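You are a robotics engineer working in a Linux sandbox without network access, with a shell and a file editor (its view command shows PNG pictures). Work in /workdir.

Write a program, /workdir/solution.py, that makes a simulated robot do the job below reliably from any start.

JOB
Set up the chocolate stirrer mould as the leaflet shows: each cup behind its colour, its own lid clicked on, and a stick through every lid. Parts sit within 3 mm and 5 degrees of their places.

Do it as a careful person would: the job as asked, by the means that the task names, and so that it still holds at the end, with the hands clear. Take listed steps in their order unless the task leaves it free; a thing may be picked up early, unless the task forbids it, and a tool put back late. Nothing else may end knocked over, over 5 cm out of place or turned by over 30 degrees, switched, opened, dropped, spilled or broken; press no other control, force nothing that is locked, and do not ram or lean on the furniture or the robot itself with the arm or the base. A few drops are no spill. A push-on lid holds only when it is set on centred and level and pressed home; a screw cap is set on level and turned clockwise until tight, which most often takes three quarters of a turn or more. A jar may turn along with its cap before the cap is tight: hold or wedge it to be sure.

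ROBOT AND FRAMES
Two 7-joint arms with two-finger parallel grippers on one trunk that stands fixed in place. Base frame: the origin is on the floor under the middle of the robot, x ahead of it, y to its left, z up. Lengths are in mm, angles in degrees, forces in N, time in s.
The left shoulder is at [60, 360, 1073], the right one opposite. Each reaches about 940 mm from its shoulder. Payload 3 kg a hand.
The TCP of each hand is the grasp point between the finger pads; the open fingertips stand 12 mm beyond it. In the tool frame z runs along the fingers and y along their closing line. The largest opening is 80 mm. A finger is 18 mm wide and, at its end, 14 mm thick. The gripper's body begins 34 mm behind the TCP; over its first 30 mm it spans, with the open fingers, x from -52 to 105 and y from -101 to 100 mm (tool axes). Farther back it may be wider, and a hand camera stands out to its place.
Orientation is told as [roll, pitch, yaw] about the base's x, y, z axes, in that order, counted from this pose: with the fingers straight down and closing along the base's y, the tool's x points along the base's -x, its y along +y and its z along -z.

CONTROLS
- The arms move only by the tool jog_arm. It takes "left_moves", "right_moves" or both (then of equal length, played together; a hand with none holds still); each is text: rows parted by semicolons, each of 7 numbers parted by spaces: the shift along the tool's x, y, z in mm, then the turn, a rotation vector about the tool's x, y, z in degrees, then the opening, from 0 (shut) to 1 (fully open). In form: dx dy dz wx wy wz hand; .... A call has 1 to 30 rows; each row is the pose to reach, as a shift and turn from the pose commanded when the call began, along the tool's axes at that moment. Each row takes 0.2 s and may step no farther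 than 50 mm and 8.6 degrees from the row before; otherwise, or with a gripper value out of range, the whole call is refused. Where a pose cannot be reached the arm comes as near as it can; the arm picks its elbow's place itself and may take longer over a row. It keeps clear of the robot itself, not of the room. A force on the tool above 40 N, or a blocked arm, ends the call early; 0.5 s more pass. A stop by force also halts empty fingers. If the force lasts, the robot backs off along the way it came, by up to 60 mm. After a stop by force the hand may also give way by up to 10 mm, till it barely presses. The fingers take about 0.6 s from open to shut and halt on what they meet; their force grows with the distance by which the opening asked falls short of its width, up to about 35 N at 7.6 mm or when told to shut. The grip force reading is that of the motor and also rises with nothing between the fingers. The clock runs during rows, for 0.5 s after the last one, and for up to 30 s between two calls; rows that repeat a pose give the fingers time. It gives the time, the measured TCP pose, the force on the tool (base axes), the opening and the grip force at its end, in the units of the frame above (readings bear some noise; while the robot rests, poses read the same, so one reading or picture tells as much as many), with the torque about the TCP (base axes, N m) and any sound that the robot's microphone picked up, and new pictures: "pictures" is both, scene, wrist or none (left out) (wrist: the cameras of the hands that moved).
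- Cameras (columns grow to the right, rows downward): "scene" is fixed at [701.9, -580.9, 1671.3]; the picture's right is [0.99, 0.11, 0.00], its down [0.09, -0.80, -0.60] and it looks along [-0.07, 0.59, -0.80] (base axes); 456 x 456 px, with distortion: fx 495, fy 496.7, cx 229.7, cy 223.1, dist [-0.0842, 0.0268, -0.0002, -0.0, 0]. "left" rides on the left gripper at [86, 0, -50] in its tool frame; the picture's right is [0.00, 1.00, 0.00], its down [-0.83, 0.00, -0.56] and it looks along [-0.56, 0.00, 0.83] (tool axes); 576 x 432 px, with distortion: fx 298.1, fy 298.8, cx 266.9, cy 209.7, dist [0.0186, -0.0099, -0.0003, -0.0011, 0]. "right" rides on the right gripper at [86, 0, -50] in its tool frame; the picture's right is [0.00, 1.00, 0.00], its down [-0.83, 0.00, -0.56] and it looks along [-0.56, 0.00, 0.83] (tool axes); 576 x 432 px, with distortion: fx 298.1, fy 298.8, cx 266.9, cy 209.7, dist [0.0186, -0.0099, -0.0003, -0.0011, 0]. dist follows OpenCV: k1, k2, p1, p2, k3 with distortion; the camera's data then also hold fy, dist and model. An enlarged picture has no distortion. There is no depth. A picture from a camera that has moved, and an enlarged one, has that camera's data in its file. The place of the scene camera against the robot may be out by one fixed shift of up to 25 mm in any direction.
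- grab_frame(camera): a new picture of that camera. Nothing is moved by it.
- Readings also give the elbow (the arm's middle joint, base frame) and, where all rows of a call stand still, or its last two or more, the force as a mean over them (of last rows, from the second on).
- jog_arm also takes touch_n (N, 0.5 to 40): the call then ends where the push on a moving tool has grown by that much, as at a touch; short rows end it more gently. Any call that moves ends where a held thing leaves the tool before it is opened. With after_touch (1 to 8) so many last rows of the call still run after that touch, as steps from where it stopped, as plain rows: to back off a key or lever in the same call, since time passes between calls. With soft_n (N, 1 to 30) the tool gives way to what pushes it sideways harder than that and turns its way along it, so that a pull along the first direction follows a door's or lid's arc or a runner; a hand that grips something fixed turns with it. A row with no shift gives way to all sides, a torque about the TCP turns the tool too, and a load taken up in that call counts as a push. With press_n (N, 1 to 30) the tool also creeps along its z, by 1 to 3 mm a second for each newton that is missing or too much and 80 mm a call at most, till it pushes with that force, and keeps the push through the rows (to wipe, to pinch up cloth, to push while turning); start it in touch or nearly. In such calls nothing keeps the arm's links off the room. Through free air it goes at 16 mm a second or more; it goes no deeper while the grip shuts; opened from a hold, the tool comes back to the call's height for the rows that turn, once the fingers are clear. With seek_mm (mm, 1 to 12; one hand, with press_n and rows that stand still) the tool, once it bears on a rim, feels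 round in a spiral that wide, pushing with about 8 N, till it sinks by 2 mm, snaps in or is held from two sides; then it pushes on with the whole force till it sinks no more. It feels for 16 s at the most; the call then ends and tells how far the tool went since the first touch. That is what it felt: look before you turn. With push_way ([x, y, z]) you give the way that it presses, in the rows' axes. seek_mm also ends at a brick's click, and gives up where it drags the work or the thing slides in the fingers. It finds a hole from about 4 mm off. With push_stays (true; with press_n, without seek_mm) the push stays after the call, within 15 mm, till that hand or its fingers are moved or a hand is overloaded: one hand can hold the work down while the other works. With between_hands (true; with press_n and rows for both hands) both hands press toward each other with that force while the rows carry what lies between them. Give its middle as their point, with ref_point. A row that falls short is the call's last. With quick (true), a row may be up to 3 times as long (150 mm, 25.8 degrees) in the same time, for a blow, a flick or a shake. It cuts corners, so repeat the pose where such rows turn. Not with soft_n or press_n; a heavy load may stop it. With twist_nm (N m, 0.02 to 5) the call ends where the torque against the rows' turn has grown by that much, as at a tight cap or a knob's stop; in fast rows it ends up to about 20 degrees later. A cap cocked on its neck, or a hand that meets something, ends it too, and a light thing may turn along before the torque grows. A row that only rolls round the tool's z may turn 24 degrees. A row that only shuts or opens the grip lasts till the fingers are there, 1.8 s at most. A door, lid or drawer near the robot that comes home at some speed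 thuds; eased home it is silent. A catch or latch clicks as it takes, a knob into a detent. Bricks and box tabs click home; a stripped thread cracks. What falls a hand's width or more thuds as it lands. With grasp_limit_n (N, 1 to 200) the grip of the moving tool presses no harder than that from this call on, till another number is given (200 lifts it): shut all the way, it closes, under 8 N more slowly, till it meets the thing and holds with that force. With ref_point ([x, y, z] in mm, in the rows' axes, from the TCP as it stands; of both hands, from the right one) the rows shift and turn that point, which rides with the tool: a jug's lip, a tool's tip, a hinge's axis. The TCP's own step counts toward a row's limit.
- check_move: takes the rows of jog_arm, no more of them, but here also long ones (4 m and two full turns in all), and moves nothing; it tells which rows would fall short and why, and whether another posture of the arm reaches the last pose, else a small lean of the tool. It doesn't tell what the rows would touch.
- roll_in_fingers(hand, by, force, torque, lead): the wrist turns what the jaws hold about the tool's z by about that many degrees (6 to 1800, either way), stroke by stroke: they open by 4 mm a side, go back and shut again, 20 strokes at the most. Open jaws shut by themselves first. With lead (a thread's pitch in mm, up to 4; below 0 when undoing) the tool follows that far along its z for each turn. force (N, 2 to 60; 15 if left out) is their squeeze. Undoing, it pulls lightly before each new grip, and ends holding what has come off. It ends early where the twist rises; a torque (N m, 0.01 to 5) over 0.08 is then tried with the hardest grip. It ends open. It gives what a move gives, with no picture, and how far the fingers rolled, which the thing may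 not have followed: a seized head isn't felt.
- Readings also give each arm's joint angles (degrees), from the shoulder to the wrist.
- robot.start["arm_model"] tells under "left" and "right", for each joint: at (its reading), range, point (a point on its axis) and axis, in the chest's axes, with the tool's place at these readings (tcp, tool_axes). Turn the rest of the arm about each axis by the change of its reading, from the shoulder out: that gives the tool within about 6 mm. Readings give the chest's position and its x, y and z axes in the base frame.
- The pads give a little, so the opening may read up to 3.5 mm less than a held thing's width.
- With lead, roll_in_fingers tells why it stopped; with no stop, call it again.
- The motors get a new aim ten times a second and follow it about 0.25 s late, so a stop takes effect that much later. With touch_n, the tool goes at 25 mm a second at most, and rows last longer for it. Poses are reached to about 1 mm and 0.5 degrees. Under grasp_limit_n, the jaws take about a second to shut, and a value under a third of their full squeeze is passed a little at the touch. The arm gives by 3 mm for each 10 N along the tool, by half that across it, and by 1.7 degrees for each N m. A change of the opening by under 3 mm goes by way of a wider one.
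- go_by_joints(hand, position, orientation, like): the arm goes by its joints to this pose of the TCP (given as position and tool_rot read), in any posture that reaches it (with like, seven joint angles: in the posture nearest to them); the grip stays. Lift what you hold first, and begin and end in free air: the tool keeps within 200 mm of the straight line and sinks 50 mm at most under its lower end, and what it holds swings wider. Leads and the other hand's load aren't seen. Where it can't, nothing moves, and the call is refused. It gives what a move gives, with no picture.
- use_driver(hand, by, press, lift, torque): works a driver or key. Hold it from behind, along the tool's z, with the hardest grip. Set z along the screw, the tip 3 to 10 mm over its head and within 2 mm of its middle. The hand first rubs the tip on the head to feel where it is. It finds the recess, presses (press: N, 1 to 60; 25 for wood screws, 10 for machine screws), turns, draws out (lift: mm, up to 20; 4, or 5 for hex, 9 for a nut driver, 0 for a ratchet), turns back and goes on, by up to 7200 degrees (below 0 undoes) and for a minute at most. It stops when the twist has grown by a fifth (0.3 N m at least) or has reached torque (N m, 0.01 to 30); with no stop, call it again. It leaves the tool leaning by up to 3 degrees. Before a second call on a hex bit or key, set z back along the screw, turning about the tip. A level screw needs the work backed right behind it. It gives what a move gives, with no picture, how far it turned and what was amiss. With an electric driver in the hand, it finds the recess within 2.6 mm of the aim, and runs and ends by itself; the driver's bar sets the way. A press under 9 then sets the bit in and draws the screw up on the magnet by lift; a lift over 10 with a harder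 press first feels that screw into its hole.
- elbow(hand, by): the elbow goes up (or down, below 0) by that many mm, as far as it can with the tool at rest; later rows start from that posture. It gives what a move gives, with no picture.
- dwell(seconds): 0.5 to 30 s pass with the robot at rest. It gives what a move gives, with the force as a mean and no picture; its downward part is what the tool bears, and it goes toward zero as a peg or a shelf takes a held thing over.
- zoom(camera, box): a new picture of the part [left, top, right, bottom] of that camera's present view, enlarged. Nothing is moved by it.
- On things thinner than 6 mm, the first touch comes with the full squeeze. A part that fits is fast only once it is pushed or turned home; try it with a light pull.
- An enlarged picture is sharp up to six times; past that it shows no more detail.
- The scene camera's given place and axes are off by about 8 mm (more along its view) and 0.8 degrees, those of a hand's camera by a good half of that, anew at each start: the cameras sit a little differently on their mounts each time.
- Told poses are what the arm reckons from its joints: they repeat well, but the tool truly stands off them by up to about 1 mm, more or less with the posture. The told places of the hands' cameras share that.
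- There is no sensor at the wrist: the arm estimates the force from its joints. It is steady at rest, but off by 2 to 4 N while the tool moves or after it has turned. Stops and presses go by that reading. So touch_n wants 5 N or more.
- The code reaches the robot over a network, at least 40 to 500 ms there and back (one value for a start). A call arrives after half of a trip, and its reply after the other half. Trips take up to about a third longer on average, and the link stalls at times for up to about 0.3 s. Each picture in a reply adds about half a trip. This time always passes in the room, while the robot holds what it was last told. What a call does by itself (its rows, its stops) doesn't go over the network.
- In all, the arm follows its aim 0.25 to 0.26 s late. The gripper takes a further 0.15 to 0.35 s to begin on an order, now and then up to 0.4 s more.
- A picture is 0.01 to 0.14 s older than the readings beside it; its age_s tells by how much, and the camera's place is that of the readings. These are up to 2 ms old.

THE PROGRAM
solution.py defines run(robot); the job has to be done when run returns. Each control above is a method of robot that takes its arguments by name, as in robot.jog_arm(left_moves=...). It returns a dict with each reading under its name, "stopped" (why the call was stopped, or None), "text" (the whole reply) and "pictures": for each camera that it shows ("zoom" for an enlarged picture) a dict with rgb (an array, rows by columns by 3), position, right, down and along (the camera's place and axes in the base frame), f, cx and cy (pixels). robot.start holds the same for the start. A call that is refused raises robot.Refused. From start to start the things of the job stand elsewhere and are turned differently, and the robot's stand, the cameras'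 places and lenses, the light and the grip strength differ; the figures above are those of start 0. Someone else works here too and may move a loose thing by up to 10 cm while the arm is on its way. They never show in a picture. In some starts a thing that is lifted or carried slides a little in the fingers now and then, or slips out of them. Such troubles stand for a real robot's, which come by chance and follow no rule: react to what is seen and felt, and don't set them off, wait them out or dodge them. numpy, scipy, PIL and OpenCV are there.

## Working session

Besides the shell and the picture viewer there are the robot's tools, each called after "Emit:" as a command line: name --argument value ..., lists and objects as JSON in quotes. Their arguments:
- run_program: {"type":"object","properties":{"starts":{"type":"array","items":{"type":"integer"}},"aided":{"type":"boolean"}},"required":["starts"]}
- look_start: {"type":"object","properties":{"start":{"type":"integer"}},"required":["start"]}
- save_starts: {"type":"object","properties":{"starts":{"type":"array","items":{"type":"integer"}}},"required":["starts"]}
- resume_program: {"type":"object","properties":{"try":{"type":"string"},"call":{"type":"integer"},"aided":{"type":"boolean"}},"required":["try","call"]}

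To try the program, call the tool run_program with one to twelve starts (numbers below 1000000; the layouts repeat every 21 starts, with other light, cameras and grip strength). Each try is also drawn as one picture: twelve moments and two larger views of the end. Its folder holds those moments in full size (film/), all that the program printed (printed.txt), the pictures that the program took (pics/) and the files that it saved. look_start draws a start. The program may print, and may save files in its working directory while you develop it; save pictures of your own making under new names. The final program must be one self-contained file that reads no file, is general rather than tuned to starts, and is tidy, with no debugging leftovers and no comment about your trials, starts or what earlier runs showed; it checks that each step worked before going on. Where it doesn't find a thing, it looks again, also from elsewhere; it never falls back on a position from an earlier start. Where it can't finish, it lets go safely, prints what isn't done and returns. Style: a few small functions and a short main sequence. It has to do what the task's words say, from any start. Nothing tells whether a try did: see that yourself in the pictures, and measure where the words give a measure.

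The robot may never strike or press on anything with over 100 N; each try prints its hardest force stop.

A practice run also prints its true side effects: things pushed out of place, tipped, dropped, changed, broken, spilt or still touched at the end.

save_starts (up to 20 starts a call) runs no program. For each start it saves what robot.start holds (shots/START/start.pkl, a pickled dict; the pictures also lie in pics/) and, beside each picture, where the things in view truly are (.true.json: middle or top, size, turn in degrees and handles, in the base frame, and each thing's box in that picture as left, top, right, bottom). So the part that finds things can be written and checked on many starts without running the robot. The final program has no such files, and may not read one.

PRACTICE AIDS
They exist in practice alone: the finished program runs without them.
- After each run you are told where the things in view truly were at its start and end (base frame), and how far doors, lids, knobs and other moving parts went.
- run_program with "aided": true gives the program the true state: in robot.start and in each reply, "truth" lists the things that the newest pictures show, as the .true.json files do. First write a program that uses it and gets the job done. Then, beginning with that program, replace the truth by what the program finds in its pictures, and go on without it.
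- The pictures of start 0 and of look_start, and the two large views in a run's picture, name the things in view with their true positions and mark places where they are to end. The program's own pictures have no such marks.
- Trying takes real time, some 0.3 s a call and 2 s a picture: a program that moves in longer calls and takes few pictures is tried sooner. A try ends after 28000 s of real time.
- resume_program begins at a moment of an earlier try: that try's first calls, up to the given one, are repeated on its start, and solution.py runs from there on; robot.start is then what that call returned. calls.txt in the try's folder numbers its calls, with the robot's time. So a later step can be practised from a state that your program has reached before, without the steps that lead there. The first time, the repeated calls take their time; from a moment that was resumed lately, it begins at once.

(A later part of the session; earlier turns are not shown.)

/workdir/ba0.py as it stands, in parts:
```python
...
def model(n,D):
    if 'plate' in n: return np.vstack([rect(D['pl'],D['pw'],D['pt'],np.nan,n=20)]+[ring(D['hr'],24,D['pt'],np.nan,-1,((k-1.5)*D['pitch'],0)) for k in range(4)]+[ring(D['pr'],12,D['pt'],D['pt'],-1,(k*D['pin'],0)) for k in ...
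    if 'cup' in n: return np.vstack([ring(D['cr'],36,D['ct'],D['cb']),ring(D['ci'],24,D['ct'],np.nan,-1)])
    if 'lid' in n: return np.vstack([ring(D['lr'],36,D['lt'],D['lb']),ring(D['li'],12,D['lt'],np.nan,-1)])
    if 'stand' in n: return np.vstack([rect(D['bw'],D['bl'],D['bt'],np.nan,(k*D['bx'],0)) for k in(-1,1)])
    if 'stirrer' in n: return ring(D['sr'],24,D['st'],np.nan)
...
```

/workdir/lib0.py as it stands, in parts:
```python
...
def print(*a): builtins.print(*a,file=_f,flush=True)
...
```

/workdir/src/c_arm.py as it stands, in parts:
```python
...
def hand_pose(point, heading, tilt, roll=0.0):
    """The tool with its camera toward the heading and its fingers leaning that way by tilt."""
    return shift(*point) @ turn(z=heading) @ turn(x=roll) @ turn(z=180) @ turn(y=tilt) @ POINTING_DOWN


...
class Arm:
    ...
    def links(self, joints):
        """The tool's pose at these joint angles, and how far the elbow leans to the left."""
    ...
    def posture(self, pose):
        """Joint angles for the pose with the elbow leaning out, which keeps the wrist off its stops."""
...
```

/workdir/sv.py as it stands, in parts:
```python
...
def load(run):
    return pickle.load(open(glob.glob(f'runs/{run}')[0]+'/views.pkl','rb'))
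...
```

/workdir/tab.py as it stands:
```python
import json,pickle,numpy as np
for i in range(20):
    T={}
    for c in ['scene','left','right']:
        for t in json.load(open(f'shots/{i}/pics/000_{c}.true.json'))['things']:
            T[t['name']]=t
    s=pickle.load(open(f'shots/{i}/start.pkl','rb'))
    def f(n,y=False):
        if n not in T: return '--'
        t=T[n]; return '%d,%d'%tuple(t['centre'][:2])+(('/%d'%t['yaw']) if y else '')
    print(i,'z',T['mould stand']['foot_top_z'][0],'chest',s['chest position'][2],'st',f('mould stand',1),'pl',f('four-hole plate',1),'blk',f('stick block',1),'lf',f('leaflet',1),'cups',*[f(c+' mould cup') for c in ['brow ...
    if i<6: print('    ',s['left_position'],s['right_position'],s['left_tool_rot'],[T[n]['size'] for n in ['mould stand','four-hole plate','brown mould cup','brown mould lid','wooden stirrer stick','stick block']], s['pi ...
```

```bash
cd /workdir && ls runs runs/007* && cat runs/007*/log.txt | cut -c1-230 | head -150; cat sv.py; cat t1.py
```

```text
runs:
002_start0
003_start0
004_start0
004_start18
004_start3
004_start9
005_start1
005_start16
005_start19
005_start2
005_start5
006_start1
007_start7

runs/007_start7:
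calls.txt
film
film.png
log.txt
pics
printed.txt
solution.py
views.pkl
   #1 jog t 3.3 [564.8, -218.4, 1126.9] [0.0, 0.0, 0.0] F [0.9, 0.4, 1.6] op 80.0 q [10, -6, 6, 117, 1, 69, 15]  
   #2 jog t 6.2 [540.5, -279.6, 1200.0] [-0.1, 0.0, 60.2] F [-1.6, -3.3, 5.3] op 80.0 q [11, -14, -2, 115, 0, 79, -50]  
   #3 go_ t 9.6 [620.3, -119.3, 1189.7] [0.0, 33.8, -160.2] F [-2.8, -4.4, 6.0] op 80.0 q [91, -18, -63, 121, -32, 37, -154]  
True [-1.6  2.5  3.2] [-1.6 -2.2 -0.5]
   #8 jog t 15.3 [723.4, -36.0, 981.9] [0.3, 20.3, -137.0] F [-2.9, -4.1, 4.0] op 80.0 q [158, -48, -121, 94, -48, 45, -172]  
      TRUTH mould stand [(734.0, 19.0, 878.0, -47.0, 0)]
see 5 STAND [756.9  -8.  850. ] -47.32 0.24
   #11 jog t 19.2 [636.2, -74.7, 969.4] [0.0, 20.0, -132.9] F [-3.7, -5.1, 4.3] op 80.0 q [142, -39, -112, 116, -47, 36, -172]  
see 6 PLATE [665.9 -46.6 849. ] -42.91 0.96
   #14 jog t 22.7 [636.3, -74.7, 969.5] [0.1, 20.0, -132.9] F [-3.4, -5.1, 4.3] op 22.0 q [142, -39, -112, 116, -47, 36, -172]  
   #15 jog t 24.2 [664.5, -48.5, 889.7] [-0.1, 19.8, -132.9] F [-3.6, -4.6, 5.4] op 22.0 q [155, -48, -125, 108, -55, 33, -168]  
   #18 jog t 27.9 [663.7, -48.3, 935.8] [-0.1, 19.8, -132.9] F [-3.7, -4.5, 4.0] op 22.0 q [152, -45, -120, 108, -51, 36, -171]  
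see 8 PLATE [666.1 -46.6 849.4] -42.94 0.98
   #21 jog t 30.6 [665.0, -47.5, 879.9] [0.2, 20.3, -133.3] F [-2.5, -4.7, 5.7] op 22.0 q [156, -49, -126, 108, -58, 32, -166]  
   #22 jog t 31.9 [665.4, -48.5, 865.4] [-0.1, 19.8, -132.9] F [-0.3, 0.4, -0.4] op 22.0 q [154, -53, -124, 106, -62, 34, -165] {'touch_n': 8} 
   #23 jog t 33.6 [665.3, -48.5, 865.4] [-0.1, 19.8, -132.9] F [-0.1, -0.4, -0.5] op 17.0 q [154, -53, -124, 106, -62, 34, -165]  
      TRUTH four-hole plate [(667.0, -46.0, 855.0, -43.0, 0)]
   #24 jog t 34.8 [664.4, -48.4, 940.4] [-0.1, 19.8, -133.0] F [0.9, -0.1, -2.3] op 17.0 q [149, -48, -116, 108, -56, 40, -168]  
      TRUTH four-hole plate [(666.0, -46.0, 930.0, -43.0, 0)]
      TRUTH four-hole plate [(666.0, -45.0, 930.0, -43.0, 0)]
held 9 [0.5 0.3 0.1] [-0.2  0.   0.1] 0.99
   #27 jog t 38.6 [755.5, -10.5, 940.2] [-0.2, 20.5, -137.3] F [-0.6, -0.2, -1.2] op 17.0 q [164, -59, -121, 82, -56, 48, -171]  
      TRUTH four-hole plate [(757.0, -8.0, 930.0, -47.0, 1)]
      TRUTH four-hole plate [(757.0, -8.0, 931.0, -47.0, 1)]
  off [ 0.1 -0.3 36.1]
   #29 jog t 40.7 [755.5, -10.0, 926.6] [-0.4, 20.0, -137.3] F [0.2, -0.3, 1.1] op 17.0 q [164, -62, -119, 81, -59, 49, -170]  
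      TRUTH four-hole plate [(757.0, -8.0, 916.0, -47.0, 1)]
  off [ 0.1  0.1 21.7]
held 10 [-0.1 -0.1 -0.2] [ 0.1 -0.1  0.1] 0.98
   #33 jog t 44.3 [755.4, -10.0, 924.3] [-0.1, 19.4, -137.8] F [1.3, -0.3, -0.7] op 17.0 q [164, -62, -120, 81, -59, 50, -169]  
      TRUTH four-hole plate [(757.0, -8.0, 914.0, -48.0, 0)]
  off [-0.2  0.1 19.3]
   #35 jog t 47.0 [755.8, -10.1, 904.4] [0.5, 19.9, -137.2] F [-1.9, -2.5, 3.5] op 17.0 q [164, -64, -119, 81, -63, 49, -168] {'touch_n': 10} 
      TRUTH four-hole plate [(757.0, -8.0, 894.0, -47.0, 1)]
held 11 [0.2 0.2 0.1] [-0.4 -0.3 -0.1] 0.95
   #38 jog t 50.2 [755.9, -9.9, 904.5] [0.5, 19.9, -137.2] F [-0.7, -2.0, -0.7] op 20.0 q [164, -64, -119, 81, -63, 49, -168]  
      TRUTH four-hole plate [(758.0, -6.0, 883.0, -48.0, 10)]
   #39 jog t 51.7 [756.0, -10.8, 991.0] [-0.1, 20.1, -137.4] F [-2.0, 0.8, 0.4] op 20.0 q [162, -60, -113, 80, -58, 56, -170]  
see 12 PLATE [756.6  -8.3 888.5] -47.83 0.32
   #42 jog t 55.5 [640.9, -125.9, 966.3] [-0.3, 19.9, -150.3] F [-0.1, -1.1, -0.5] op 20.0 q [132, -42, -106, 119, -60, 40, -150]  
   #43 jog t 57.1 [640.2, -126.1, 966.2] [-0.4, 19.8, -150.2] F [0.1, -1.2, -0.6] op 56.0 q [132, -42, -106, 119, -60, 40, -150]  
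see 13 CUP [ 639.8 -126.2  850. ] 0.03 0.72
   #46 jog t 59.7 [640.6, -126.0, 911.7] [0.2, 19.8, -150.0] F [-1.3, -1.8, 2.0] op 56.0 q [137, -45, -114, 119, -68, 36, -146]  
   #47 jog t 61.0 [639.8, -126.9, 896.2] [0.3, 20.2, -149.5] F [0.1, -0.1, 0.6] op 56.0 q [138, -46, -116, 119, -70, 35, -144] {'touch_n': 8} 
   #48 jog t 62.7 [639.9, -127.0, 896.3] [-0.1, 20.3, -149.6] F [0.7, 1.3, 0.3] op 39.0 q [138, -47, -116, 119, -70, 34, -145]  
      TRUTH orange cup [(640.0, -126.0, 870.0, 0, 0)]
   #49 jog t 65.4 [772.6, -27.1, 987.1] [-0.1, 20.2, -146.9] F [-0.9, 2.5, 0.2] op 39.0 q [163, -59, -116, 78, -59, 56, -162]  
      TRUTH orange cup [(773.0, -26.0, 960.0, 0, 0)]
   #50 jog t 66.7 [772.6, -26.9, 952.5] [-0.1, 20.3, -146.4] F [1.4, 3.0, -2.8] op 39.0 q [163, -61, -119, 79, -60, 52, -162]  
      TRUTH orange cup [(773.0, -26.0, 926.0, 0, 0)]
  off [-0.1 -0.2 38.1]
held 14 [ 0.4 -0.2 -0.7] [-0.6  0.6 -0.1] 0.79
   #54 jog t 70.2 [772.5, -26.8, 948.6] [-0.3, 21.2, -146.4] F [0.0, 1.5, -2.0] op 39.0 q [163, -61, -119, 80, -61, 50, -161]  
      TRUTH orange cup [(773.0, -25.0, 922.0, 0, 1)]
      TRUTH orange cup [(773.0, -25.0, 921.0, 0, 1)]
  off [ 0.7  0.4 33.2]
   #56 jog t 72.8 [771.5, -27.2, 937.4] [-0.4, 21.1, -146.5] F [0.3, -0.9, 0.5] op 39.0 q [163, -62, -119, 80, -62, 50, -161] {'touch_n': 6} {'stopped': "stopped in row 1 (right hand): the force on the tool changed by as much as w
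      TRUTH four-hole plate [(758.0, -8.0, 884.0, -49.0, 10)]
      TRUTH orange cup [(772.0, -26.0, 911.0, 0, 0)]
  off [-0.3 -0.  22.2]
held 15 [-0.5  0.   0.1] [ 0.5  1.  -0.1] 0.81
   #59 jog t 75.8 [771.5, -27.1, 937.6] [-0.4, 21.1, -146.5] F [0.2, -0.2, 0.4] op 47.0 q [163, -62, -119, 80, -62, 50, -161]  
      TRUTH four-hole plate [(757.0, -7.0, 883.0, -49.0, 10)]
      TRUTH orange cup [(773.0, -26.0, 882.0, 0, 10)]
   #60 jog t 76.9 [771.8, -27.3, 987.7] [-0.4, 21.1, -146.5] F [0.0, 1.8, 1.6] op 47.0 q [162, -59, -116, 79, -59, 54, -162]  
see 16 CUP [775.1 -26.1 864.5] 3.33 0.83
   #63 jog t 81.0 [523.2, -18.9, 964.3] [0.5, 20.0, -135.1] F [3.1, 0.0, 1.8] op 47.0 q [136, -40, -99, 129, -64, 38, -147]  
   #64 jog t 82.7 [523.3, -18.7, 964.3] [0.4, 19.9, -135.1] F [2.9, 0.1, 1.7] op 56.0 q [136, -40, -99, 129, -63, 38, -147]  
see 17 CUP [523.4 -18.6 850. ] 0.01 0.69
   #67 jog t 85.3 [523.3, -18.1, 911.6] [-0.1, 20.1, -135.8] F [0.2, 0.8, 0.0] op 56.0 q [143, -42, -109, 129, -71, 33, -142]  
   #68 jog t 86.6 [523.7, -18.6, 895.8] [-0.1, 20.1, -135.3] F [1.3, -0.5, 0.6] op 56.0 q [145, -43, -112, 128, -74, 32, -141] {'touch_n': 8} 
   #69 jog t 88.8 [523.6, -18.6, 895.8] [-0.1, 20.0, -135.3] F [1.3, -0.9, 1.0] op 39.0 q [145, -43, -112, 128, -74, 32, -141]  
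      TRUTH green cup [(523.0, -18.0, 870.0, 0, 0)]
   #70 jog t 92.2 [804.2, -62.3, 987.4] [0.0, 20.0, -150.1] F [-2.4, 0.2, 0.8] op 39.0 q [163, -61, -117, 73, -59, 57, -164]  
      TRUTH green cup [(804.0, -61.0, 961.0, 0, 0)]
   #71 jog t 93.5 [805.8, -61.9, 952.5] [0.2, 20.2, -150.0] F [-0.7, 0.6, 4.2] op 39.0 q [164, -62, -120, 74, -59, 53, -163]  
      TRUTH green cup [(805.0, -61.0, 926.0, 0, 0)]
  off [ 1.  -0.5 39.1]
held 18 [0.  0.1 0.1] [-0.9  0.2 -0. ] 0.77
   #75 jog t 97.0 [804.7, -62.8, 952.4] [-0.6, 21.2, -150.0] F [1.7, -2.0, 12.8] op 39.0 q [162, -62, -120, 75, -60, 52, -163]  
      TRUTH green cup [(805.0, -62.0, 926.0, 0, 1)]
  off [ 0.3 -0.2 39.1]
   #77 jog t 99.4 [804.4, -62.4, 952.5] [-0.7, 21.1, -150.0] F [0.0, -0.2, 0.5] op 39.0 q [162, -62, -119, 75, -60, 52, -163] {'touch_n': 6} {'stopped': "stopped in row 1 (right hand): the force on the tool changed by as much as w
      TRUTH green cup [(804.0, -61.0, 926.0, 0, 1)]
  off [ 0.1  0.1 39.2]
held 19 [-0.  -0.2 -0.4] [-0.3 -0.  -0. ] 0.8
   #80 jog t 102.5 [804.2, -62.1, 952.1] [-1.3, 20.7, -150.2] F [-0.1, -0.3, -0.5] op 47.0 q [162, -63, -119, 74, -59, 53, -164]  
      TRUTH orange cup [(774.0, -26.0, 882.0, 0, 10)]
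      TRUTH green cup [(599.0, -148.0, 870.0, 0, 0)]
   #81 jog t 103.6 [804.3, -62.3, 1002.6] [-1.3, 20.7, -150.2] F [-0.6, 0.7, -0.5] op 47.0 q [162, -60, -116, 73, -57, 57, -165]  
      TRUTH green cup [(599.0, -148.0, 869.0, 0, 0)]
see 20 CUP [807.4 -55.4 869.2] -14.62 0.34
   #84 jog t 108.5 [466.4, 32.8, 965.2] [0.1, 19.8, -127.9] F [-2.7, 0.2, -0.9] op 47.0 q [141, -40, -97, 131, -64, 38, -147]  
   #85 jog t 110.0 [466.6, 32.8, 965.2] [0.1, 19.8, -127.9] F [-2.9, 0.2, -0.9] op 56.0 q [141, -40, -97, 131, -64, 38, -147]  
see 21 CUP [467.3  33.6 850. ] -0.02 0.68
   #88 jog t 112.6 [467.9, 33.4, 910.7] [0.1, 19.8, -127.9] F [-1.3, -1.9, 0.2] op 56.0 q [149, -42, -108, 130, -72, 34, -142]  
   #89 jog t 113.8 [466.6, 34.4, 896.5] [0.1, 19.8, -127.9] F [-0.1, 2.1, -1.5] op 56.0 q [151, -42, -111, 130, -73, 32, -140] {'touch_n': 8} 
   #90 jog t 115.5 [467.0, 33.5, 896.2] [-0.2, 20.3, -127.9] F [-0.5, 2.7, -1.0] op 39.2 q [151, -42, -111, 130, -74, 31, -140]  
      TRUTH cream cup [(467.0, 34.0, 870.0, 0, 0)]
   #91 jog t 119.0 [740.1, 11.6, 989.3] [-0.1, 20.3, -143.1] F [-0.5, 2.4, 2.4] op 39.2 q [164, -57, -115, 82, -59, 54, -161]  
      TRUTH cream cup [(740.0, 13.0, 963.0, 0, 0)]
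   #92 jog t 120.2 [739.7, 8.5, 952.7] [0.0, 20.3, -143.6] F [0.2, 1.3, 0.7] op 39.2 q [164, -59, -117, 84, -62, 51, -159]  
      TRUTH cream cup [(740.0, 9.0, 926.0, 0, 0)]
  off [-0.1 -1.2 37.7]
held 22 [-0.6  1.  -0.4] [0.8 1.5 0.1] 0.8
   #96 jog t 123.8 [739.3, 9.3, 948.9] [1.4, 21.0, -143.1] F [1.3, 1.7, 0.4] op 39.2 q [164, -60, -117, 84, -65, 51, -158]  
      TRUTH cream cup [(740.0, 10.0, 922.0, 0, 2)]
  off [-0.1  0.1 33.5]
   #98 jog t 127.1 [739.5, 9.5, 913.0] [1.6, 21.1, -143.0] F [-0.1, 0.6, 3.0] op 39.2 q [164, -63, -118, 84, -69, 49, -156] {'touch_n': 6} 
      TRUTH cream cup [(740.0, 10.0, 886.0, 0, 2)]
      TRUTH orange cup [(773.0, -26.0, 882.0, 0, 10)]
  off [ 0.3  0.2 -2.4]
held 23 [ 0.1  0.1 -0.2] [ 0.1 -0.1  0. ] 0.79
   #101 jog t 130.3 [739.2, 10.0, 913.0] [1.9, 21.2, -142.9] F [-1.8, 1.9, 4.0] op 47.0 q [164, -63, -118, 84, -69, 49, -156]  
      TRUTH four-hole plate [(758.0, -8.0, 884.0, -49.0, 11)]
      TRUTH cream cup [(743.0, 9.0, 877.0, 0, 2)]
      TRUTH orange cup [(774.0, -27.0, 882.0, 0, 11)]
   #102 jog t 131.4 [739.8, 8.9, 960.4] [1.6, 21.1, -143.0] F [-0.9, -0.5, -1.7] op 47.2 q [163, -61, -114, 84, -66, 53, -157]  
      TRUTH four-hole plate [(758.0, -9.0, 884.0, -49.0, 11)]
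      TRUTH orange cup [(774.0, -27.0, 883.0, 0, 11)]
see 24 CUP [742.5   9.4 869.4] -15.58 0.36
   #105 jog t 136.0 [746.0, -271.9, 939.3] [-0.5, 20.2, -164.5] F [1.0, 0.4, 0.0] op 47.2 q [129, -53, -112, 105, -66, 45, -152]  
   #106 jog t 137.5 [746.2, -272.0, 939.3] [-0.4, 19.7, -164.5] F [0.6, -0.1, -0.3] op 56.2 q [129, -53, -112, 105, -66, 46, -152]  
see 25 LID [ 744.8 -272.8  850. ] -0.08 0.83
   #109 jog t 140.0 [744.5, -273.5, 885.5] [0.2, 20.2, -164.8] F [-0.2, -1.3, 0.2] op 56.2 q [132, -56, -118, 105, -72, 41, -148]  
   #110 jog t 141.3 [744.9, -273.0, 870.0] [0.2, 20.1, -164.7] F [-0.5, -0.3, -2.0] op 56.2 q [133, -58, -119, 104, -74, 40, -147] {'touch_n': 8} 
   #111 jog t 143.0 [744.9, -273.1, 870.0] [0.2, 20.1, -164.8] F [-0.7, -0.3, -2.1] op 36.0 q [133, -58, -119, 104, -74, 40, -147]  
   #112 jog t 146.3 [807.0, -54.3, 970.8] [0.1, 20.1, -149.5] F [-1.1, 2.8, -1.4] op 36.0 q [163, -66, -114, 71, -65, 59, -163]  
      TRUTH green lid [(807.0, -54.0, 958.0, 0, 0)]
   #113 jog t 147.6 [807.7, -56.0, 935.3] [0.1, 20.1, -150.1] F [-0.8, 2.1, -1.4] op 36.0 q [163, -68, -115, 72, -67, 56, -161]  
      TRUTH green lid [(807.0, -55.0, 922.0, 0, 0)]
      TRUTH green lid [(807.0, -55.0, 923.0, 0, 0)]
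  off [ 0.1 -0.4 14. ]
held 26 [-0.4 -0.4 -1.2] [-0.3  0.9 -0. ] 0.88
   #117 jog t 151.1 [807.3, -55.7, 931.7] [0.3, 20.9, -150.0] F [-0.6, 1.0, -0.9] op 36.0 q [163, -68, -116, 73, -68, 54, -161]  
      TRUTH green lid [(807.0, -55.0, 919.0, 0, 1)]
  off [-0.3 -0.3  9. ]
   #119 jog t 153.5 [807.5, -55.9, 926.9] [0.5, 21.0, -150.0] F [-0.4, 0.3, 0.7] op 36.0 q [163, -68, -116, 73, -68, 54, -160] {'touch_n': 6} {'stopped': "stopped in row 1 (right hand): the force on the tool changed by as much as 
      TRUTH green lid [(808.0, -55.0, 914.0, 0, 1)]
  off [-0.1 -0.5  4.2]
held 27 [0.5 0.2 0.6] [-0.9 -0.4 -0. ] 0.82
   #122 jog t 157.3 [808.2, -55.0, 926.3] [0.9, 21.7, -149.9] F [0.0, -0.7, 21.3] op 35.5 q [163, -68, -116, 73, -69, 53, -160] {'touch_n': 35} 
      TRUTH green lid [(808.0, -55.0, 914.0, 0, 4)]
  off [0.9 0.4 3.6]
held 28 [-0.1 -0.5  1. ] [-3.   2.2 -0.1] 0.78
   #125 jog t 160.9 [809.1, -54.8, 925.9] [0.9, 21.7, -149.9] F [1.6, 0.7, 0.7] op 43.5 q [163, -68, -116, 73, -69, 53, -160]  
      TRUTH green lid [(802.0, -54.0, 911.0, 0, 39)]
   #126 jog t 162.0 [808.2, -55.8, 962.2] [0.8, 21.2, -149.9] F [1.4, -2.3, 0.0] op 43.5 q [162, -66, -114, 72, -67, 57, -161]  
see 29 LID [801.8 -54.  901.2] 14.79 0.37
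   #129 jog t 166.8 [686.6, -172.7, 939.6] [0.0, 19.7, -155.2] F [0.4, -1.1, -2.2] op 43.5 q [132, -52, -108, 113, -70, 45, -148]  
import sys,pickle,glob
from PIL import Image, ImageDraw
exec(open('src/a_geom.py').read()+open('src/b_vis.py').read())
def load(run):
    return pickle.load(open(glob.glob(f'runs/{run}')[0]+'/views.pkl','rb'))
def view(e):
    pic={**e['pic'],'rgb':cv2.imdecode(e['pic']['rgb'],1)}
    v=View(pic,e['correction'],[(fingers(e['opening']),e['tool'])] if e['tool'] is not None else []); v.raw=pic['rgb']; return v
if __name__=='__main__':
    V=load(sys.argv[1]); n=int(sys.argv[2]); ims=[]
    for k in map(int,sys.argv[3:]):
        v=view(V[k]); im=v.raw.copy()
        for nm,p0,p,su in V[k]['fits']:
            if nm=='PADS': continue
            P=apply(p,globals()[nm].edges(apply(inv(p),v.eye))[0])
            for u in v.project(P[v.shows(P)]): cv2.circle(im,(int(u[0]*16),int(u[1]*16)),10,(0,0,255) if su>.5 else (255,0,255),-1,cv2.LINE_AA,4)
        i=Image.fromarray(im); ImageDraw.Draw(i).text((3,3),str(k),fill=(255,255,0)); ims.append(i)
    im=Image.new('RGB',(576*n,436*((len(ims)+n-1)//n)))
    for k,i in enumerate(ims): im.paste(i,((k%n)*576,(k//n)*436))
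    if n>3: im=im.resize((im.width*3//n,im.height*3//n),Image.LANCZOS)
    im.save('pics/m1.png')
import pickle,time,glob
exec(open('src/a_geom.py').read()+open('src/b_vis.py').read())
np.set_printoptions(precision=2,suppress=True,linewidth=220)
def tool(o):
    T=np.eye(4);T[:3,:3]=Rotation.from_euler('xyz',o['right_tool_rot'],degrees=True).as_matrix()@np.diag([-1.,1,-1]);T[:3,3]=o['right_position'];return T
for run in sorted(glob.glob('runs/005*')):
    T,L=pickle.load(open(run+'/log.pkl','rb'));E={e['tag']:e for e in L}
    t0=time.time();to=tool(E['fl80']['o'])
    c,s=camera_error([View(E['s0']['pic'],np.eye(4))],to,80,True)
    c2,s2=camera_error([View(E[k]['pic'],c) for k in('fl80','fr80')],to,80);c=c@c2
    c3,s3=camera_error([View(E[k]['pic'],c) for k in('fl40','fr40')],tool(E['fl40']['o']),40)
    print(run,spot(c),rotvec(c),round(s,2),round(s2,2),'40:',spot(c3),rotvec(c3),round(time.time()-t0,1))
    v=View(E['s0']['pic'],c,[(fingers(80),to)])
    for nm,sh,turns,cnt in(('plate',PLATE,range(0,180,3),2),('stand',STAND,range(0,180,2),3),('cup',CUP,(0,),6),('lid',LID,(0,),6),('block',BLOCK,range(0,180,5),2)):
        t0=time.time();out=[]
        for sc,p in search(v,sh,shift(v.eye[0],v.eye[1],850),380,turns,cnt):
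            sc2,p=search(v,sh,p,8,(-2,-1,0,1,2) if len(turns)>1 else (0,))[0]
            p,su=fit([v],sh,p,(3,3,0,0,0,2))
            d=min(length(spot(p)[:2]-t['centre'][:2]) for n,t in T.items() if nm in n)
            out.append('%.2f/%.2f/%.2f d=%.1f'%(sc,sc2,su,d))
        print('  ',nm,*out,'t',round(time.time()-t0,1),sep=' | ')
```

```bash
cd /workdir && python3 tab.py | cut -c1-260; cat ik0.py; cat shots/0/pics/*scene.true.json | head -c 3000
```

```text
0 z 850.0 chest 1073.0 st 764,-36/-39 pl 688,-90/-45 blk 592,82/-54 lf 838,112/-45 cups 594,-127 502,25 657,-173 558,-61 lids 823,-250 931,-148 715,-220 751,-281 []
     [537.3, 162.7, 1191.6] [509.2, -310.2, 1196.5] [0.0, 0.0, 0.0] [[236.0, 60.0, 57.0], [236.0, 52.0, 10.0], [41.0, 41.0, 39.0], [39.0, 39.0, 14.0], [14.0, 14.0, 90.0], [76.0, 72.0, 28.0]] 298.1 (432, 576, 3)
1 z 850.0 chest 1073.0 st 725,-6/-45 pl 653,-54/-45 blk 585,124/-40 lf 812,140/-44 cups 557,-94 488,84 616,-148 471,8 lids 790,-178 867,-156 681,-184 760,-250 []
     [532.6, 184.8, 1190.3] [540.7, -207.1, 1123.5] [0.0, 0.0, 0.0] [[236.0, 60.0, 57.0], [236.0, 52.0, 10.0], [41.0, 41.0, 39.0], [39.0, 39.0, 14.0], [14.0, 14.0, 90.0], [76.0, 72.0, 28.0]] 298.1 (432, 576, 3)
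2 z 850.0 chest 1073.0 st 680,-19/-39 pl 617,-90/-45 blk 495,97/-44 lf 805,85/-44 cups 533,-106 441,41 593,-165 437,-50 lids 747,-227 830,-200 632,-233 685,-292 []
     [469.0, 212.8, 1185.9] [615.9, -283.0, 1100.5] [0.0, 0.0, 0.0] [[236.0, 60.0, 57.0], [236.0, 52.0, 10.0], [41.0, 41.0, 39.0], [39.0, 39.0, 14.0], [14.0, 14.0, 90.0], [76.0, 72.0, 28.0]] 298.1 (432, 576, 3)
3 z 850.0 chest 1073.2 st 757,43/-49 pl 688,-19/-45 blk 616,173/-34 lf 882,145/-46 cups 579,-57 467,63 665,-96 550,122 lids 899,-142 812,-131 733,-156 777,-225 []
     [548.3, 216.1, 1174.2] [567.5, -263.3, 1178.5] [0.0, 0.0, 0.0] [[236.0, 60.0, 57.0], [236.0, 52.0, 10.0], [41.0, 41.0, 39.0], [39.0, 39.0, 14.0], [14.0, 14.0, 90.0], [76.0, 72.0, 28.0]] 298.1 (432, 576, 3)
4 z 850.0 chest 1073.0 st 707,12/-48 pl 653,-54/-45 blk 559,127/-51 lf 833,115/-46 cups 560,-83 490,71 599,-143 511,-6 lids 793,-214 835,-131 670,-155 698,-219 []
     [604.5, 243.5, 1178.6] [542.8, -282.7, 1183.9] [0.0, 0.0, 0.0] [[236.0, 60.0, 57.0], [236.0, 52.0, 10.0], [41.0, 41.0, 39.0], [39.0, 39.0, 14.0], [14.0, 14.0, 90.0], [76.0, 72.0, 28.0]] 298.1 (432, 576, 3)
5 z 850.0 chest 1073.1 st 766,-21/-43 pl 689,-78/141 blk 609,108/-44 lf 871,93/-45 cups 606,-107 567,43 650,-180 502,20 lids 842,-225 901,-132 719,-230 775,-301 []
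     [581.8, 156.5, 1109.4] [611.5, -337.7, 1128.7] [0.0, 0.0, 0.0] [[236.0, 60.0, 57.0], [236.0, 52.0, 10.0], [41.0, 41.0, 39.0], [39.0, 39.0, 14.0], [14.0, 14.0, 90.0], [76.0, 72.0, 28.0]] 298.1 (432, 576, 3)
6 z 850.0 chest 1073.1 st 681,-16/-40 pl 639,-99/-44 blk 499,80/-70 lf 792,94/-45 cups 523,-139 412,41 576,-177 482,-91 lids 763,-232 832,-142 653,-234 695,-282 []
7 z 850.0 chest 1073.2 st 753,-5/-47 pl 666,-46/-43 blk 593,139/-61 lf 816,148/-46 cups 583,-77 467,34 640,-126 523,-18 lids 793,-180 899,-123 686,-174 745,-272 []
8 z 850.0 chest 1072.8 st 763,17/-48 pl 688,-19/-45 blk 589,163/-42 lf 841,158/-43 cups 609,-41 521,112 662,-117 556,4 lids 847,-178 912,-121 722,-169 777,-228 []
9 z 850.0 chest 1073.0 st 733,-68/-55 pl 653,-125/-45 blk 528,4/-37 lf 836,58/-45 cups 562,-169 435,-36 607,-215 492,-83 lids 814,-258 890,-220 652,-257 723,-284 []
10 z 850.0 chest 1072.9 st 724,11/-53 pl 641,-58/-44 blk 517,82/-43 lf 836,128/-45 cups 566,-95 436,26 622,-143 491,-17 lids 797,-170 859,-133 670,-199 750,-252 []
11 z 850.0 chest 1073.0 st 746,-76/-41 pl 653,-129/-43 blk 519,29/-21 lf 835,61/-46 cups 552,-152 440,-31 602,-212 515,-93 lids 765,-240 871,-220 671,-249 713,-301 []
12 z 850.0 chest 1073.0 st 740,-26/-43 pl 686,-86/-43 blk 565,52/-37 lf 878,74/-44 cups 596,-99 488,-4 623,-163 528,-64 lids 820,-219 917,-196 713,-242 782,-281 []
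13 z 850.0 chest 1073.1 st 762,-33/-49 pl 692,-103/-45 blk 553,54/-49 lf 843,114/-47 cups 602,-120 499,-27 658,-170 550,-71 lids 810,-236 930,-166 719,-229 776,-309 []
14 z 850.0 chest 1073.0 st 743,42/-42 pl 683,-18/-41 blk 597,192/-48 lf 888,145/-46 cups 590,-35 523,102 629,-88 498,24 lids 833,-202 895,-114 671,-141 764,-185 []
15 z 850.0 chest 1073.1 st 755,60/-41 pl 694,-17/-42 blk 555,150/-51 lf 871,164/-45 cups 619,-56 498,98 673,-98 533,42 lids 854,-170 886,-81 704,-156 765,-220 []
16 z 850.0 chest 1072.9 st 794,27/-45 pl 733,-48/-55 blk 583,118/-44 lf 906,128/-45 cups 642,-96 520,24 694,-133 563,-25 lids 849,-175 913,-140 740,-182 823,-264 []
17 z 850.0 chest 1073.1 st 773,48/-43 pl 675,4/-47 blk 600,189/-49 lf 871,164/-45 cups 600,-23 510,83 647,-95 546,26 lids 804,-160 878,-104 691,-167 758,-212 []
18 z 850.0 chest 1073.1 st 793,77/-50 pl 723,16/-45 blk 612,171/-17 lf 908,180/-45 cups 642,-13 530,128 705,-71 573,69 lids 821,-107 916,-74 744,-136 834,-189 []
19 z 850.0 chest 1072.9 st 736,-89/-48 pl 699,-182/-43 blk 615,35/-45 lf 872,1/-44 cups 586,-176 501,-29 633,-239 539,-114 lids 820,-306 849,-225 719,-300 790,-365 []
import numpy as np,pickle
from scipy.spatial.transform import Rotation as Rot
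from scipy.optimize import least_squares
from lib0 import rot
np.set_printoptions(precision=0,suppress=True,linewidth=200)
m=pickle.load(open('shots/0/start.pkl','rb'))['arm_model']['right']
at=np.array(m['at']);P=np.array(m['point'])+[0,0,1073];A=np.array(m['axis']);lo,hi=np.array(m['range']).T
def fk(q):
    R=np.eye(3);t=np.zeros(3);pts=[]
    for i in range(7):
        pts.append(R@P[i]+t)
        Ri=Rot.from_rotvec(A[i]*np.radians(q[i]-at[i])).as_matrix()
        t=t+R@(P[i]-Ri@P[i]);R=R@Ri
    return R@(np.array(m['tcp'])+[0,0,1073])+t,R@np.array(m['tool_axes']).T,pts
def swivel(pts):
    a=pts[4]-pts[0];a/=np.linalg.norm(a);l=np.cross([0,0,1],a);l/=np.linalg.norm(l);u=np.cross(a,l);e=pts[3]-pts[0]
    return np.degrees(np.arctan2(e@l,e@u))
def ik(p,R,sw):
    ph=np.degrees(np.arctan2(p[1]+360,p[0]-60))
    def r(q):
        a,B,pts=fk(q); return np.r_[a-p,5*Rot.from_matrix(B@R.T).as_rotvec(degrees=True),swivel(pts)-sw]
    s=least_squares(r,[ph+sw,30,-sw,100,0,40,-180]); return s.x,round(np.sqrt(2*s.cost),1)
if __name__=='__main__':
  for p,h,t in [((699,-182,865),47,20),((699,-182,980),47,20),((699,-182,865),62,20),((617,-90,865),45,20),((746,-76,910),49,20),((794,27,910),51,20),((793,77,910),40,22),((560,-170,890),40,20)]:
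    print(p,h,t,'phi',np.degrees(np.arctan2(p[1]+360,p[0]-60)).round())
    for sw in (-45,-30,-15,0,15,30): print('  ',sw,*ik(np.array(p),rot(h,t),sw))
{"time_s": 0.0, "things": [{"name": "mould stand", "centre": [764.0, -36.0, 878.0], "size": [236.0, 60.0, 57.0], "yaw": -39.0, "tilt": 0, "foot_top_z": [850.0, 907.0], "box": [230, 194, 339, 294]}, {"name": "four-hole plate", "centre": [688.0, -90.0, 855.0], "size": [236.0, 52.0, 10.0], "yaw": -45.0, "tilt": 0, "foot_top_z": [850.0, 860.0], "box": [193, 217, 292, 318]}, {"name": "brown mould cup", "centre": [594.0, -127.0, 869.0], "size": [41.0, 41.0, 39.0], "yaw": -37.0, "tilt": 0, "foot_top_z": [850.0, 889.0], "box": [176, 256, 198, 284]}, {"name": "wooden stirrer stick", "centre": [596.0, 115.0, 901.0], "size": [14.0, 14.0, 90.0], "yaw": -54.0, "tilt": 0, "foot_top_z": [856.0, 946.0], "box": [204, 148, 211, 174]}, {"name": "cream mould cup", "centre": [502.0, 25.0, 869.0], "size": [41.0, 41.0, 39.0], "yaw": -70.0, "tilt": 0, "foot_top_z": [850.0, 889.0], "box": [145, 189, 166, 215]}, {"name": "wooden stirrer stick", "centre": [624.0, 76.0, 901.0], "size": [14.0, 14.0, 90.0], "yaw": -54.0, "tilt": 0, "foot_top_z": [856.0, 946.0], "box": [215, 163, 223, 189]}, {"name": "orange mould cup", "centre": [657.0, -173.0, 869.0], "size": [41.0, 41.0, 39.0], "yaw": -32.0, "tilt": 0, "foot_top_z": [850.0, 889.0], "box": [206, 282, 230, 310]}, {"name": "wooden stirrer stick", "centre": [560.0, 89.0, 901.0], "size": [14.0, 14.0, 90.0], "yaw": -54.0, "tilt": 0, "foot_top_z": [856.0, 946.0], "box": [185, 156, 192, 181]}, {"name": "green mould cup", "centre": [558.0, -61.0, 869.0], "size": [41.0, 41.0, 39.0], "yaw": -38.0, "tilt": 0, "foot_top_z": [850.0, 889.0], "box": [164, 226, 185, 252]}, {"name": "wooden stirrer stick", "centre":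 [589.0, 50.0, 901.0], "size": [14.0, 14.0, 90.0], "yaw": -54.0, "tilt": 0, "foot_top_z": [856.0, 946.0], "box": [196, 171, 203, 197]}, {"name": "brown mould lid", "centre": [823.0, -250.0, 857.0], "size": [39.0, 39.0, 14.0], "yaw": -61.0, "tilt": 0, "foot_top_z": [850.0, 864.0], "box": [296, 340, 320, 363]}, {"name": "cream mould lid", "centre": [931.0, -148.0, 857.0], "size": [39.0, 39.0, 14.0], "yaw": -54.0, "tilt": 0, "foot_top_z": [850.0, 864.0], "box": [358, 295, 381, 316]}, {"name": "orange mould lid", "centre": [715.0, -220.0, 857.0], "size": [39.0, 39.0, 14.0], "yaw": -61.0, "tilt": 0, "foot_top_z": [850.0, 864.0], "box": [236, 317, 259, 339]}, {"name": "green mould lid", "centre": [751.0, -281.0, 857.0], "size": [39.0, 39.0, 14.0], "yaw": -6.0, "tilt": 0, "foot_top_z": [850.0, 864.0], "box": [253, 352, 275, 376]}, {"name": "stick block", "centre": [592.0, 82.0, 864.0], "size": [76.0, 72.0, 28.0], "yaw": -54.0, "tilt": 0, "foot_top_z": [850.0, 878.0], "box": [181, 167, 228, 211]}, {"name": "leaflet", "centre": [838.0, 112.0, 983.0], "size": [420.0, 193.0, 265.0], "yaw": -45.0, "tilt": 0, "foot_top_z": [850.0, 1115.0], "box": [225, 29, 462, 286]}]}
```

View /workdir/start0/pics/000_scene.png

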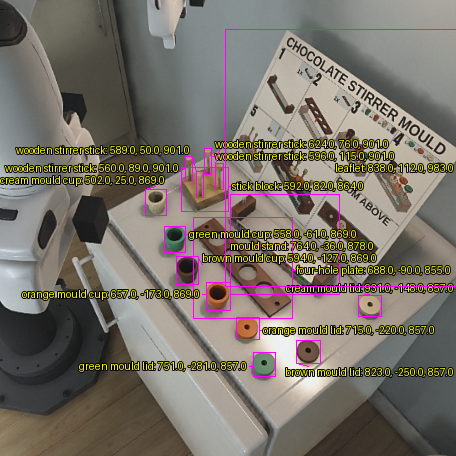

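```bash
cd /workdir && python3 sv.py '007*' 2 2 5 6 14 && ls pics | head -80
```

```text
m1.png
m2.png
```

View /workdir/pics/m1.png

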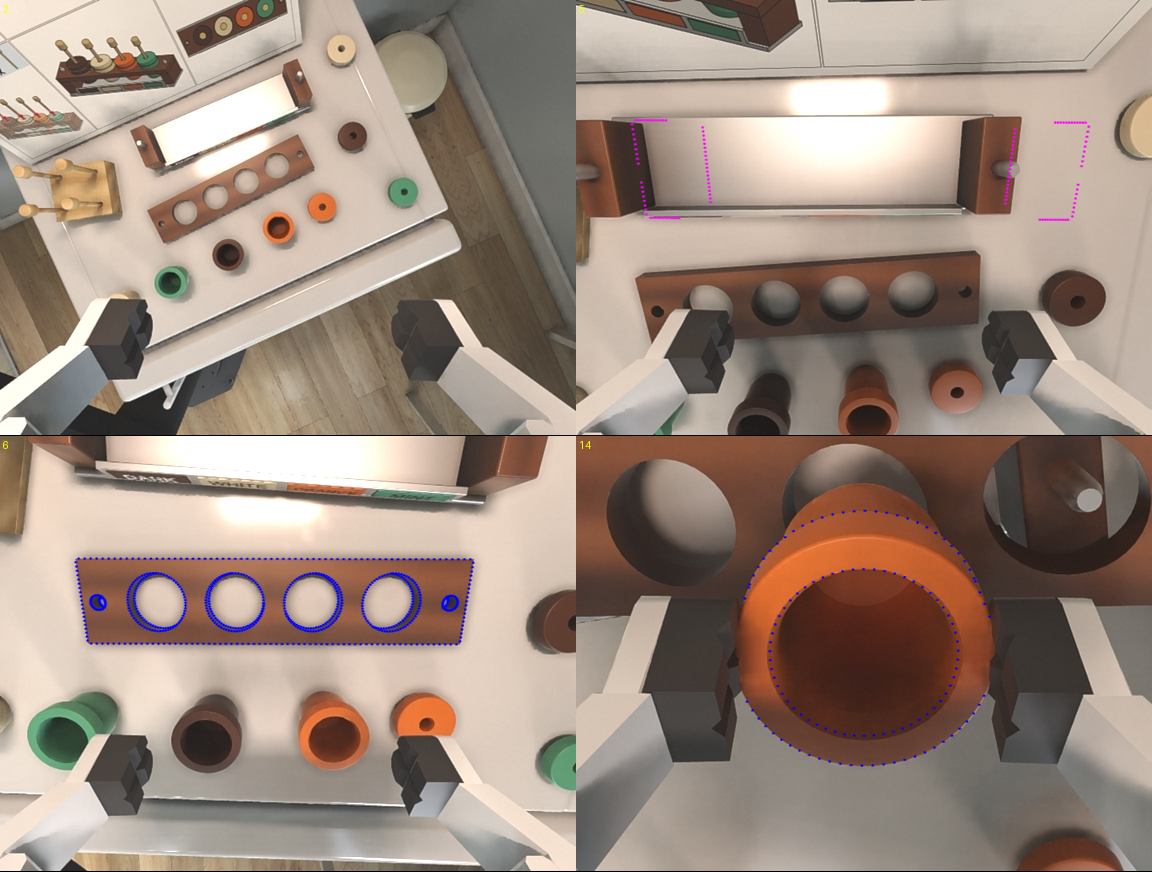

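```bash
cd /workdir && cat > p0.py <<'E'
import pickle,time
exec(open('src/a_geom.py').read()+open('src/b_vis.py').read()+open('src/c_arm.py').read())
np.set_printoptions(precision=1,suppress=True,linewidth=200)
class R: start=pickle.load(open('shots/7/start.pkl','rb'))
a=Arm(R,'right')
for k,v in a.model.items(): print(k,v.tolist())
for p,h,t in [((620,-120,1190),20,34),((660,-120,1150),20,34),((930,-150,872),14,35),((412,41,896),45,20),((750,0,920),0,20),((750,0,960),25,65)]:
    t0=time.time(); q=a.posture(hand_pose(p,h,t)); print(p,h,t,q,q is not None and a.links(q)[1],time.time()-t0)
E
python3 p0.py; nproc; sed -n 1,8p runs/007*/calls.txt | cut -c1-400; grep -n "stopped" runs/006*/log.txt | cut -c1-500 | head; grep -n -B3 -A12 "touch_n': [23]5" runs/006*/log.txt | cut -c1-260
```

```text
at [9.77, -6.18, 5.69, 117.34, 0.62, 68.84, 15.15]
range [[-164.0, 164.0], [-99.0, 99.0], [-164.0, 164.0], [6.0, 174.0], [-164.0, 164.0], [-33.0, 179.0], [-209.0, 119.0]]
point [[60.0, -360.0, 0.0], [60.0, -360.0, 0.0], [26.5, -365.8, 314.2], [105.5, -343.9, 323.0], [479.6, -241.3, 261.1], [479.6, -241.3, 261.1], [564.5, -218.3, 154.1]]
axis [[0.0, 0.0, 1.0], [-0.1696, 0.9855, 0.0], [-0.1061, -0.0183, 0.9942], [-0.266, 0.9639, -0.0107], [0.8998, 0.2443, -0.3614], [-0.2622, 0.965, -0.0006], [-0.0004, -0.0007, -1.0]]
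slides [False, False, False, False, False, False, False]
tcp [564.4, -218.4, 54.1]
tool_axes [[-1.0, -0.0009, 0.0004], [-0.0009, 1.0, -0.0007], [-0.0004, -0.0007, -1.0]]
(620, -120, 1190) 20 34 [  92.8  -19.5  -64.5  121.   -34.3   37.  -153.5] -20.25473743187681 0.09306645393371582
(660, -120, 1150) 20 34 [ -62.7   31.7   93.9  115.4  -54.5   40.9 -143.4] -34.99999999999997 0.04900789260864258
(930, -150, 872) 14 35 [  -2.1   77.1   35.7   43.2  -47.8   33.5 -164. ] -34.999999999999936 0.04115462303161621
(412, 41, 896) 45 20 [ -28.2   37.1   72.1  136.1  -77.8   31.6 -122.4] -35.00000000000136 0.041196346282958984
(750, 0, 920) 0 20 [  -3.4   53.3   45.6   80.1  -59.1   51.3 -121. ] -35.000000000000014 0.0732419490814209
(750, 0, 960) 25 65 [ -14.5   50.1   48.3   91.9 -146.8   20.8  -65. ] -34.99999999998122 0.036840200424194336
2
1 3.3 s jog_arm
2 6.2 s jog_arm
3 9.6 s go_by_joints
4 10.8 s dwell
5 11.0 s zoom
6 11.7 s zoom
7 12.0 s zoom
8 15.3 s jog_arm
12:   #17 jog t 22.9 [653.9, -56.0, 874.4] [0.0, 19.9, -134.9] F [0.0, 0.7, 1.4] op 22.4 q [9, 31, 18, 115, -5, 17, -198] {'touch_n': 8} {'stopped': "stopped in row 1 (right hand): the force on the tool changed by as much as was asked; the commanded pose now lies on the row's line, as far along as the tool got", 'stopped in row 1 (right hand)': "the force on the tool changed by as much as was asked; the commanded pose now lies on the row's line, as far along as the tool got"}
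160:   #138 jog t 160.7 [748.7, -11.7, 994.8] [0.0, 19.6, -144.8] F [0.3, -1.1, 0.9] op 12.8 q [9, 37, 22, 86, -14, 41, -181] {'touch_n': 6} {'stopped': "stopped in row 2 (right hand): the force on the tool changed by as much as was asked; the commanded pose now lies on the row's line, as far along as the tool got", 'heard': 'snap', 'stopped in row 2 (right hand)': "the force on the tool changed by as much as was asked; the commanded pose now lies on the row's line, as far along as the tool got"
127-      TRUTH orange lid [(742.0, -16.0, 906.0, 0, 1)]
128-  off [-0.4  0.2 -4. ]
129-held 25 [ 0.1 -0.5  0.3] [ 0.1 -0.2  0.1] 0.85
130:   #117 jog t 136.5 [743.6, -14.6, 913.1] [-1.6, 21.0, -145.7] F [0.0, 1.0, 10.7] op 37.4 q [10, 42, 19, 90, -14, 30, -181] {'touch_n': 25} 
131-      TRUTH orange cup [(743.0, -18.0, 877.0, 0, 4)]
132-      TRUTH orange lid [(742.0, -14.0, 902.0, 0, 5)]
133-  off [ 0.2  2.3 -8.3]
134-      TRUTH orange cup [(744.0, -18.0, 876.0, 0, 0)]
135-      TRUTH orange lid [(744.0, -17.0, 899.0, 0, 7)]
136-held 26 [0.5 0.7 0.3] [ 5.2 -4.   0.1] 0.88
137-   #120 jog t 139.6 [745.1, -18.3, 910.7] [-0.8, 20.8, -145.6] F [1.0, -1.0, 1.0] op 45.2 q [10, 42, 19, 90, -15, 30, -181]  
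138-      TRUTH orange cup [(744.0, -17.0, 876.0, 0, 0)]
139-      TRUTH orange lid [(744.0, -17.0, 898.0, 0, 0)]
140-   #121 jog t 140.5 [743.8, -16.6, 952.1] [-1.2, 20.5, -145.7] F [-0.6, 1.8, 0.0] op 45.2 q [9, 38, 21, 90, -14, 34, -181]  
141-see 27 LID [746.9 -14.6 897.1] 10.95 0.7
142-   #124 jog t 144.3 [552.3, 123.8, 1016.7] [-0.1, 20.2, -127.7] F [0.8, 1.0, 1.4] op 45.2 q [16, 22, 30, 108, -13, 34, -180]  
```

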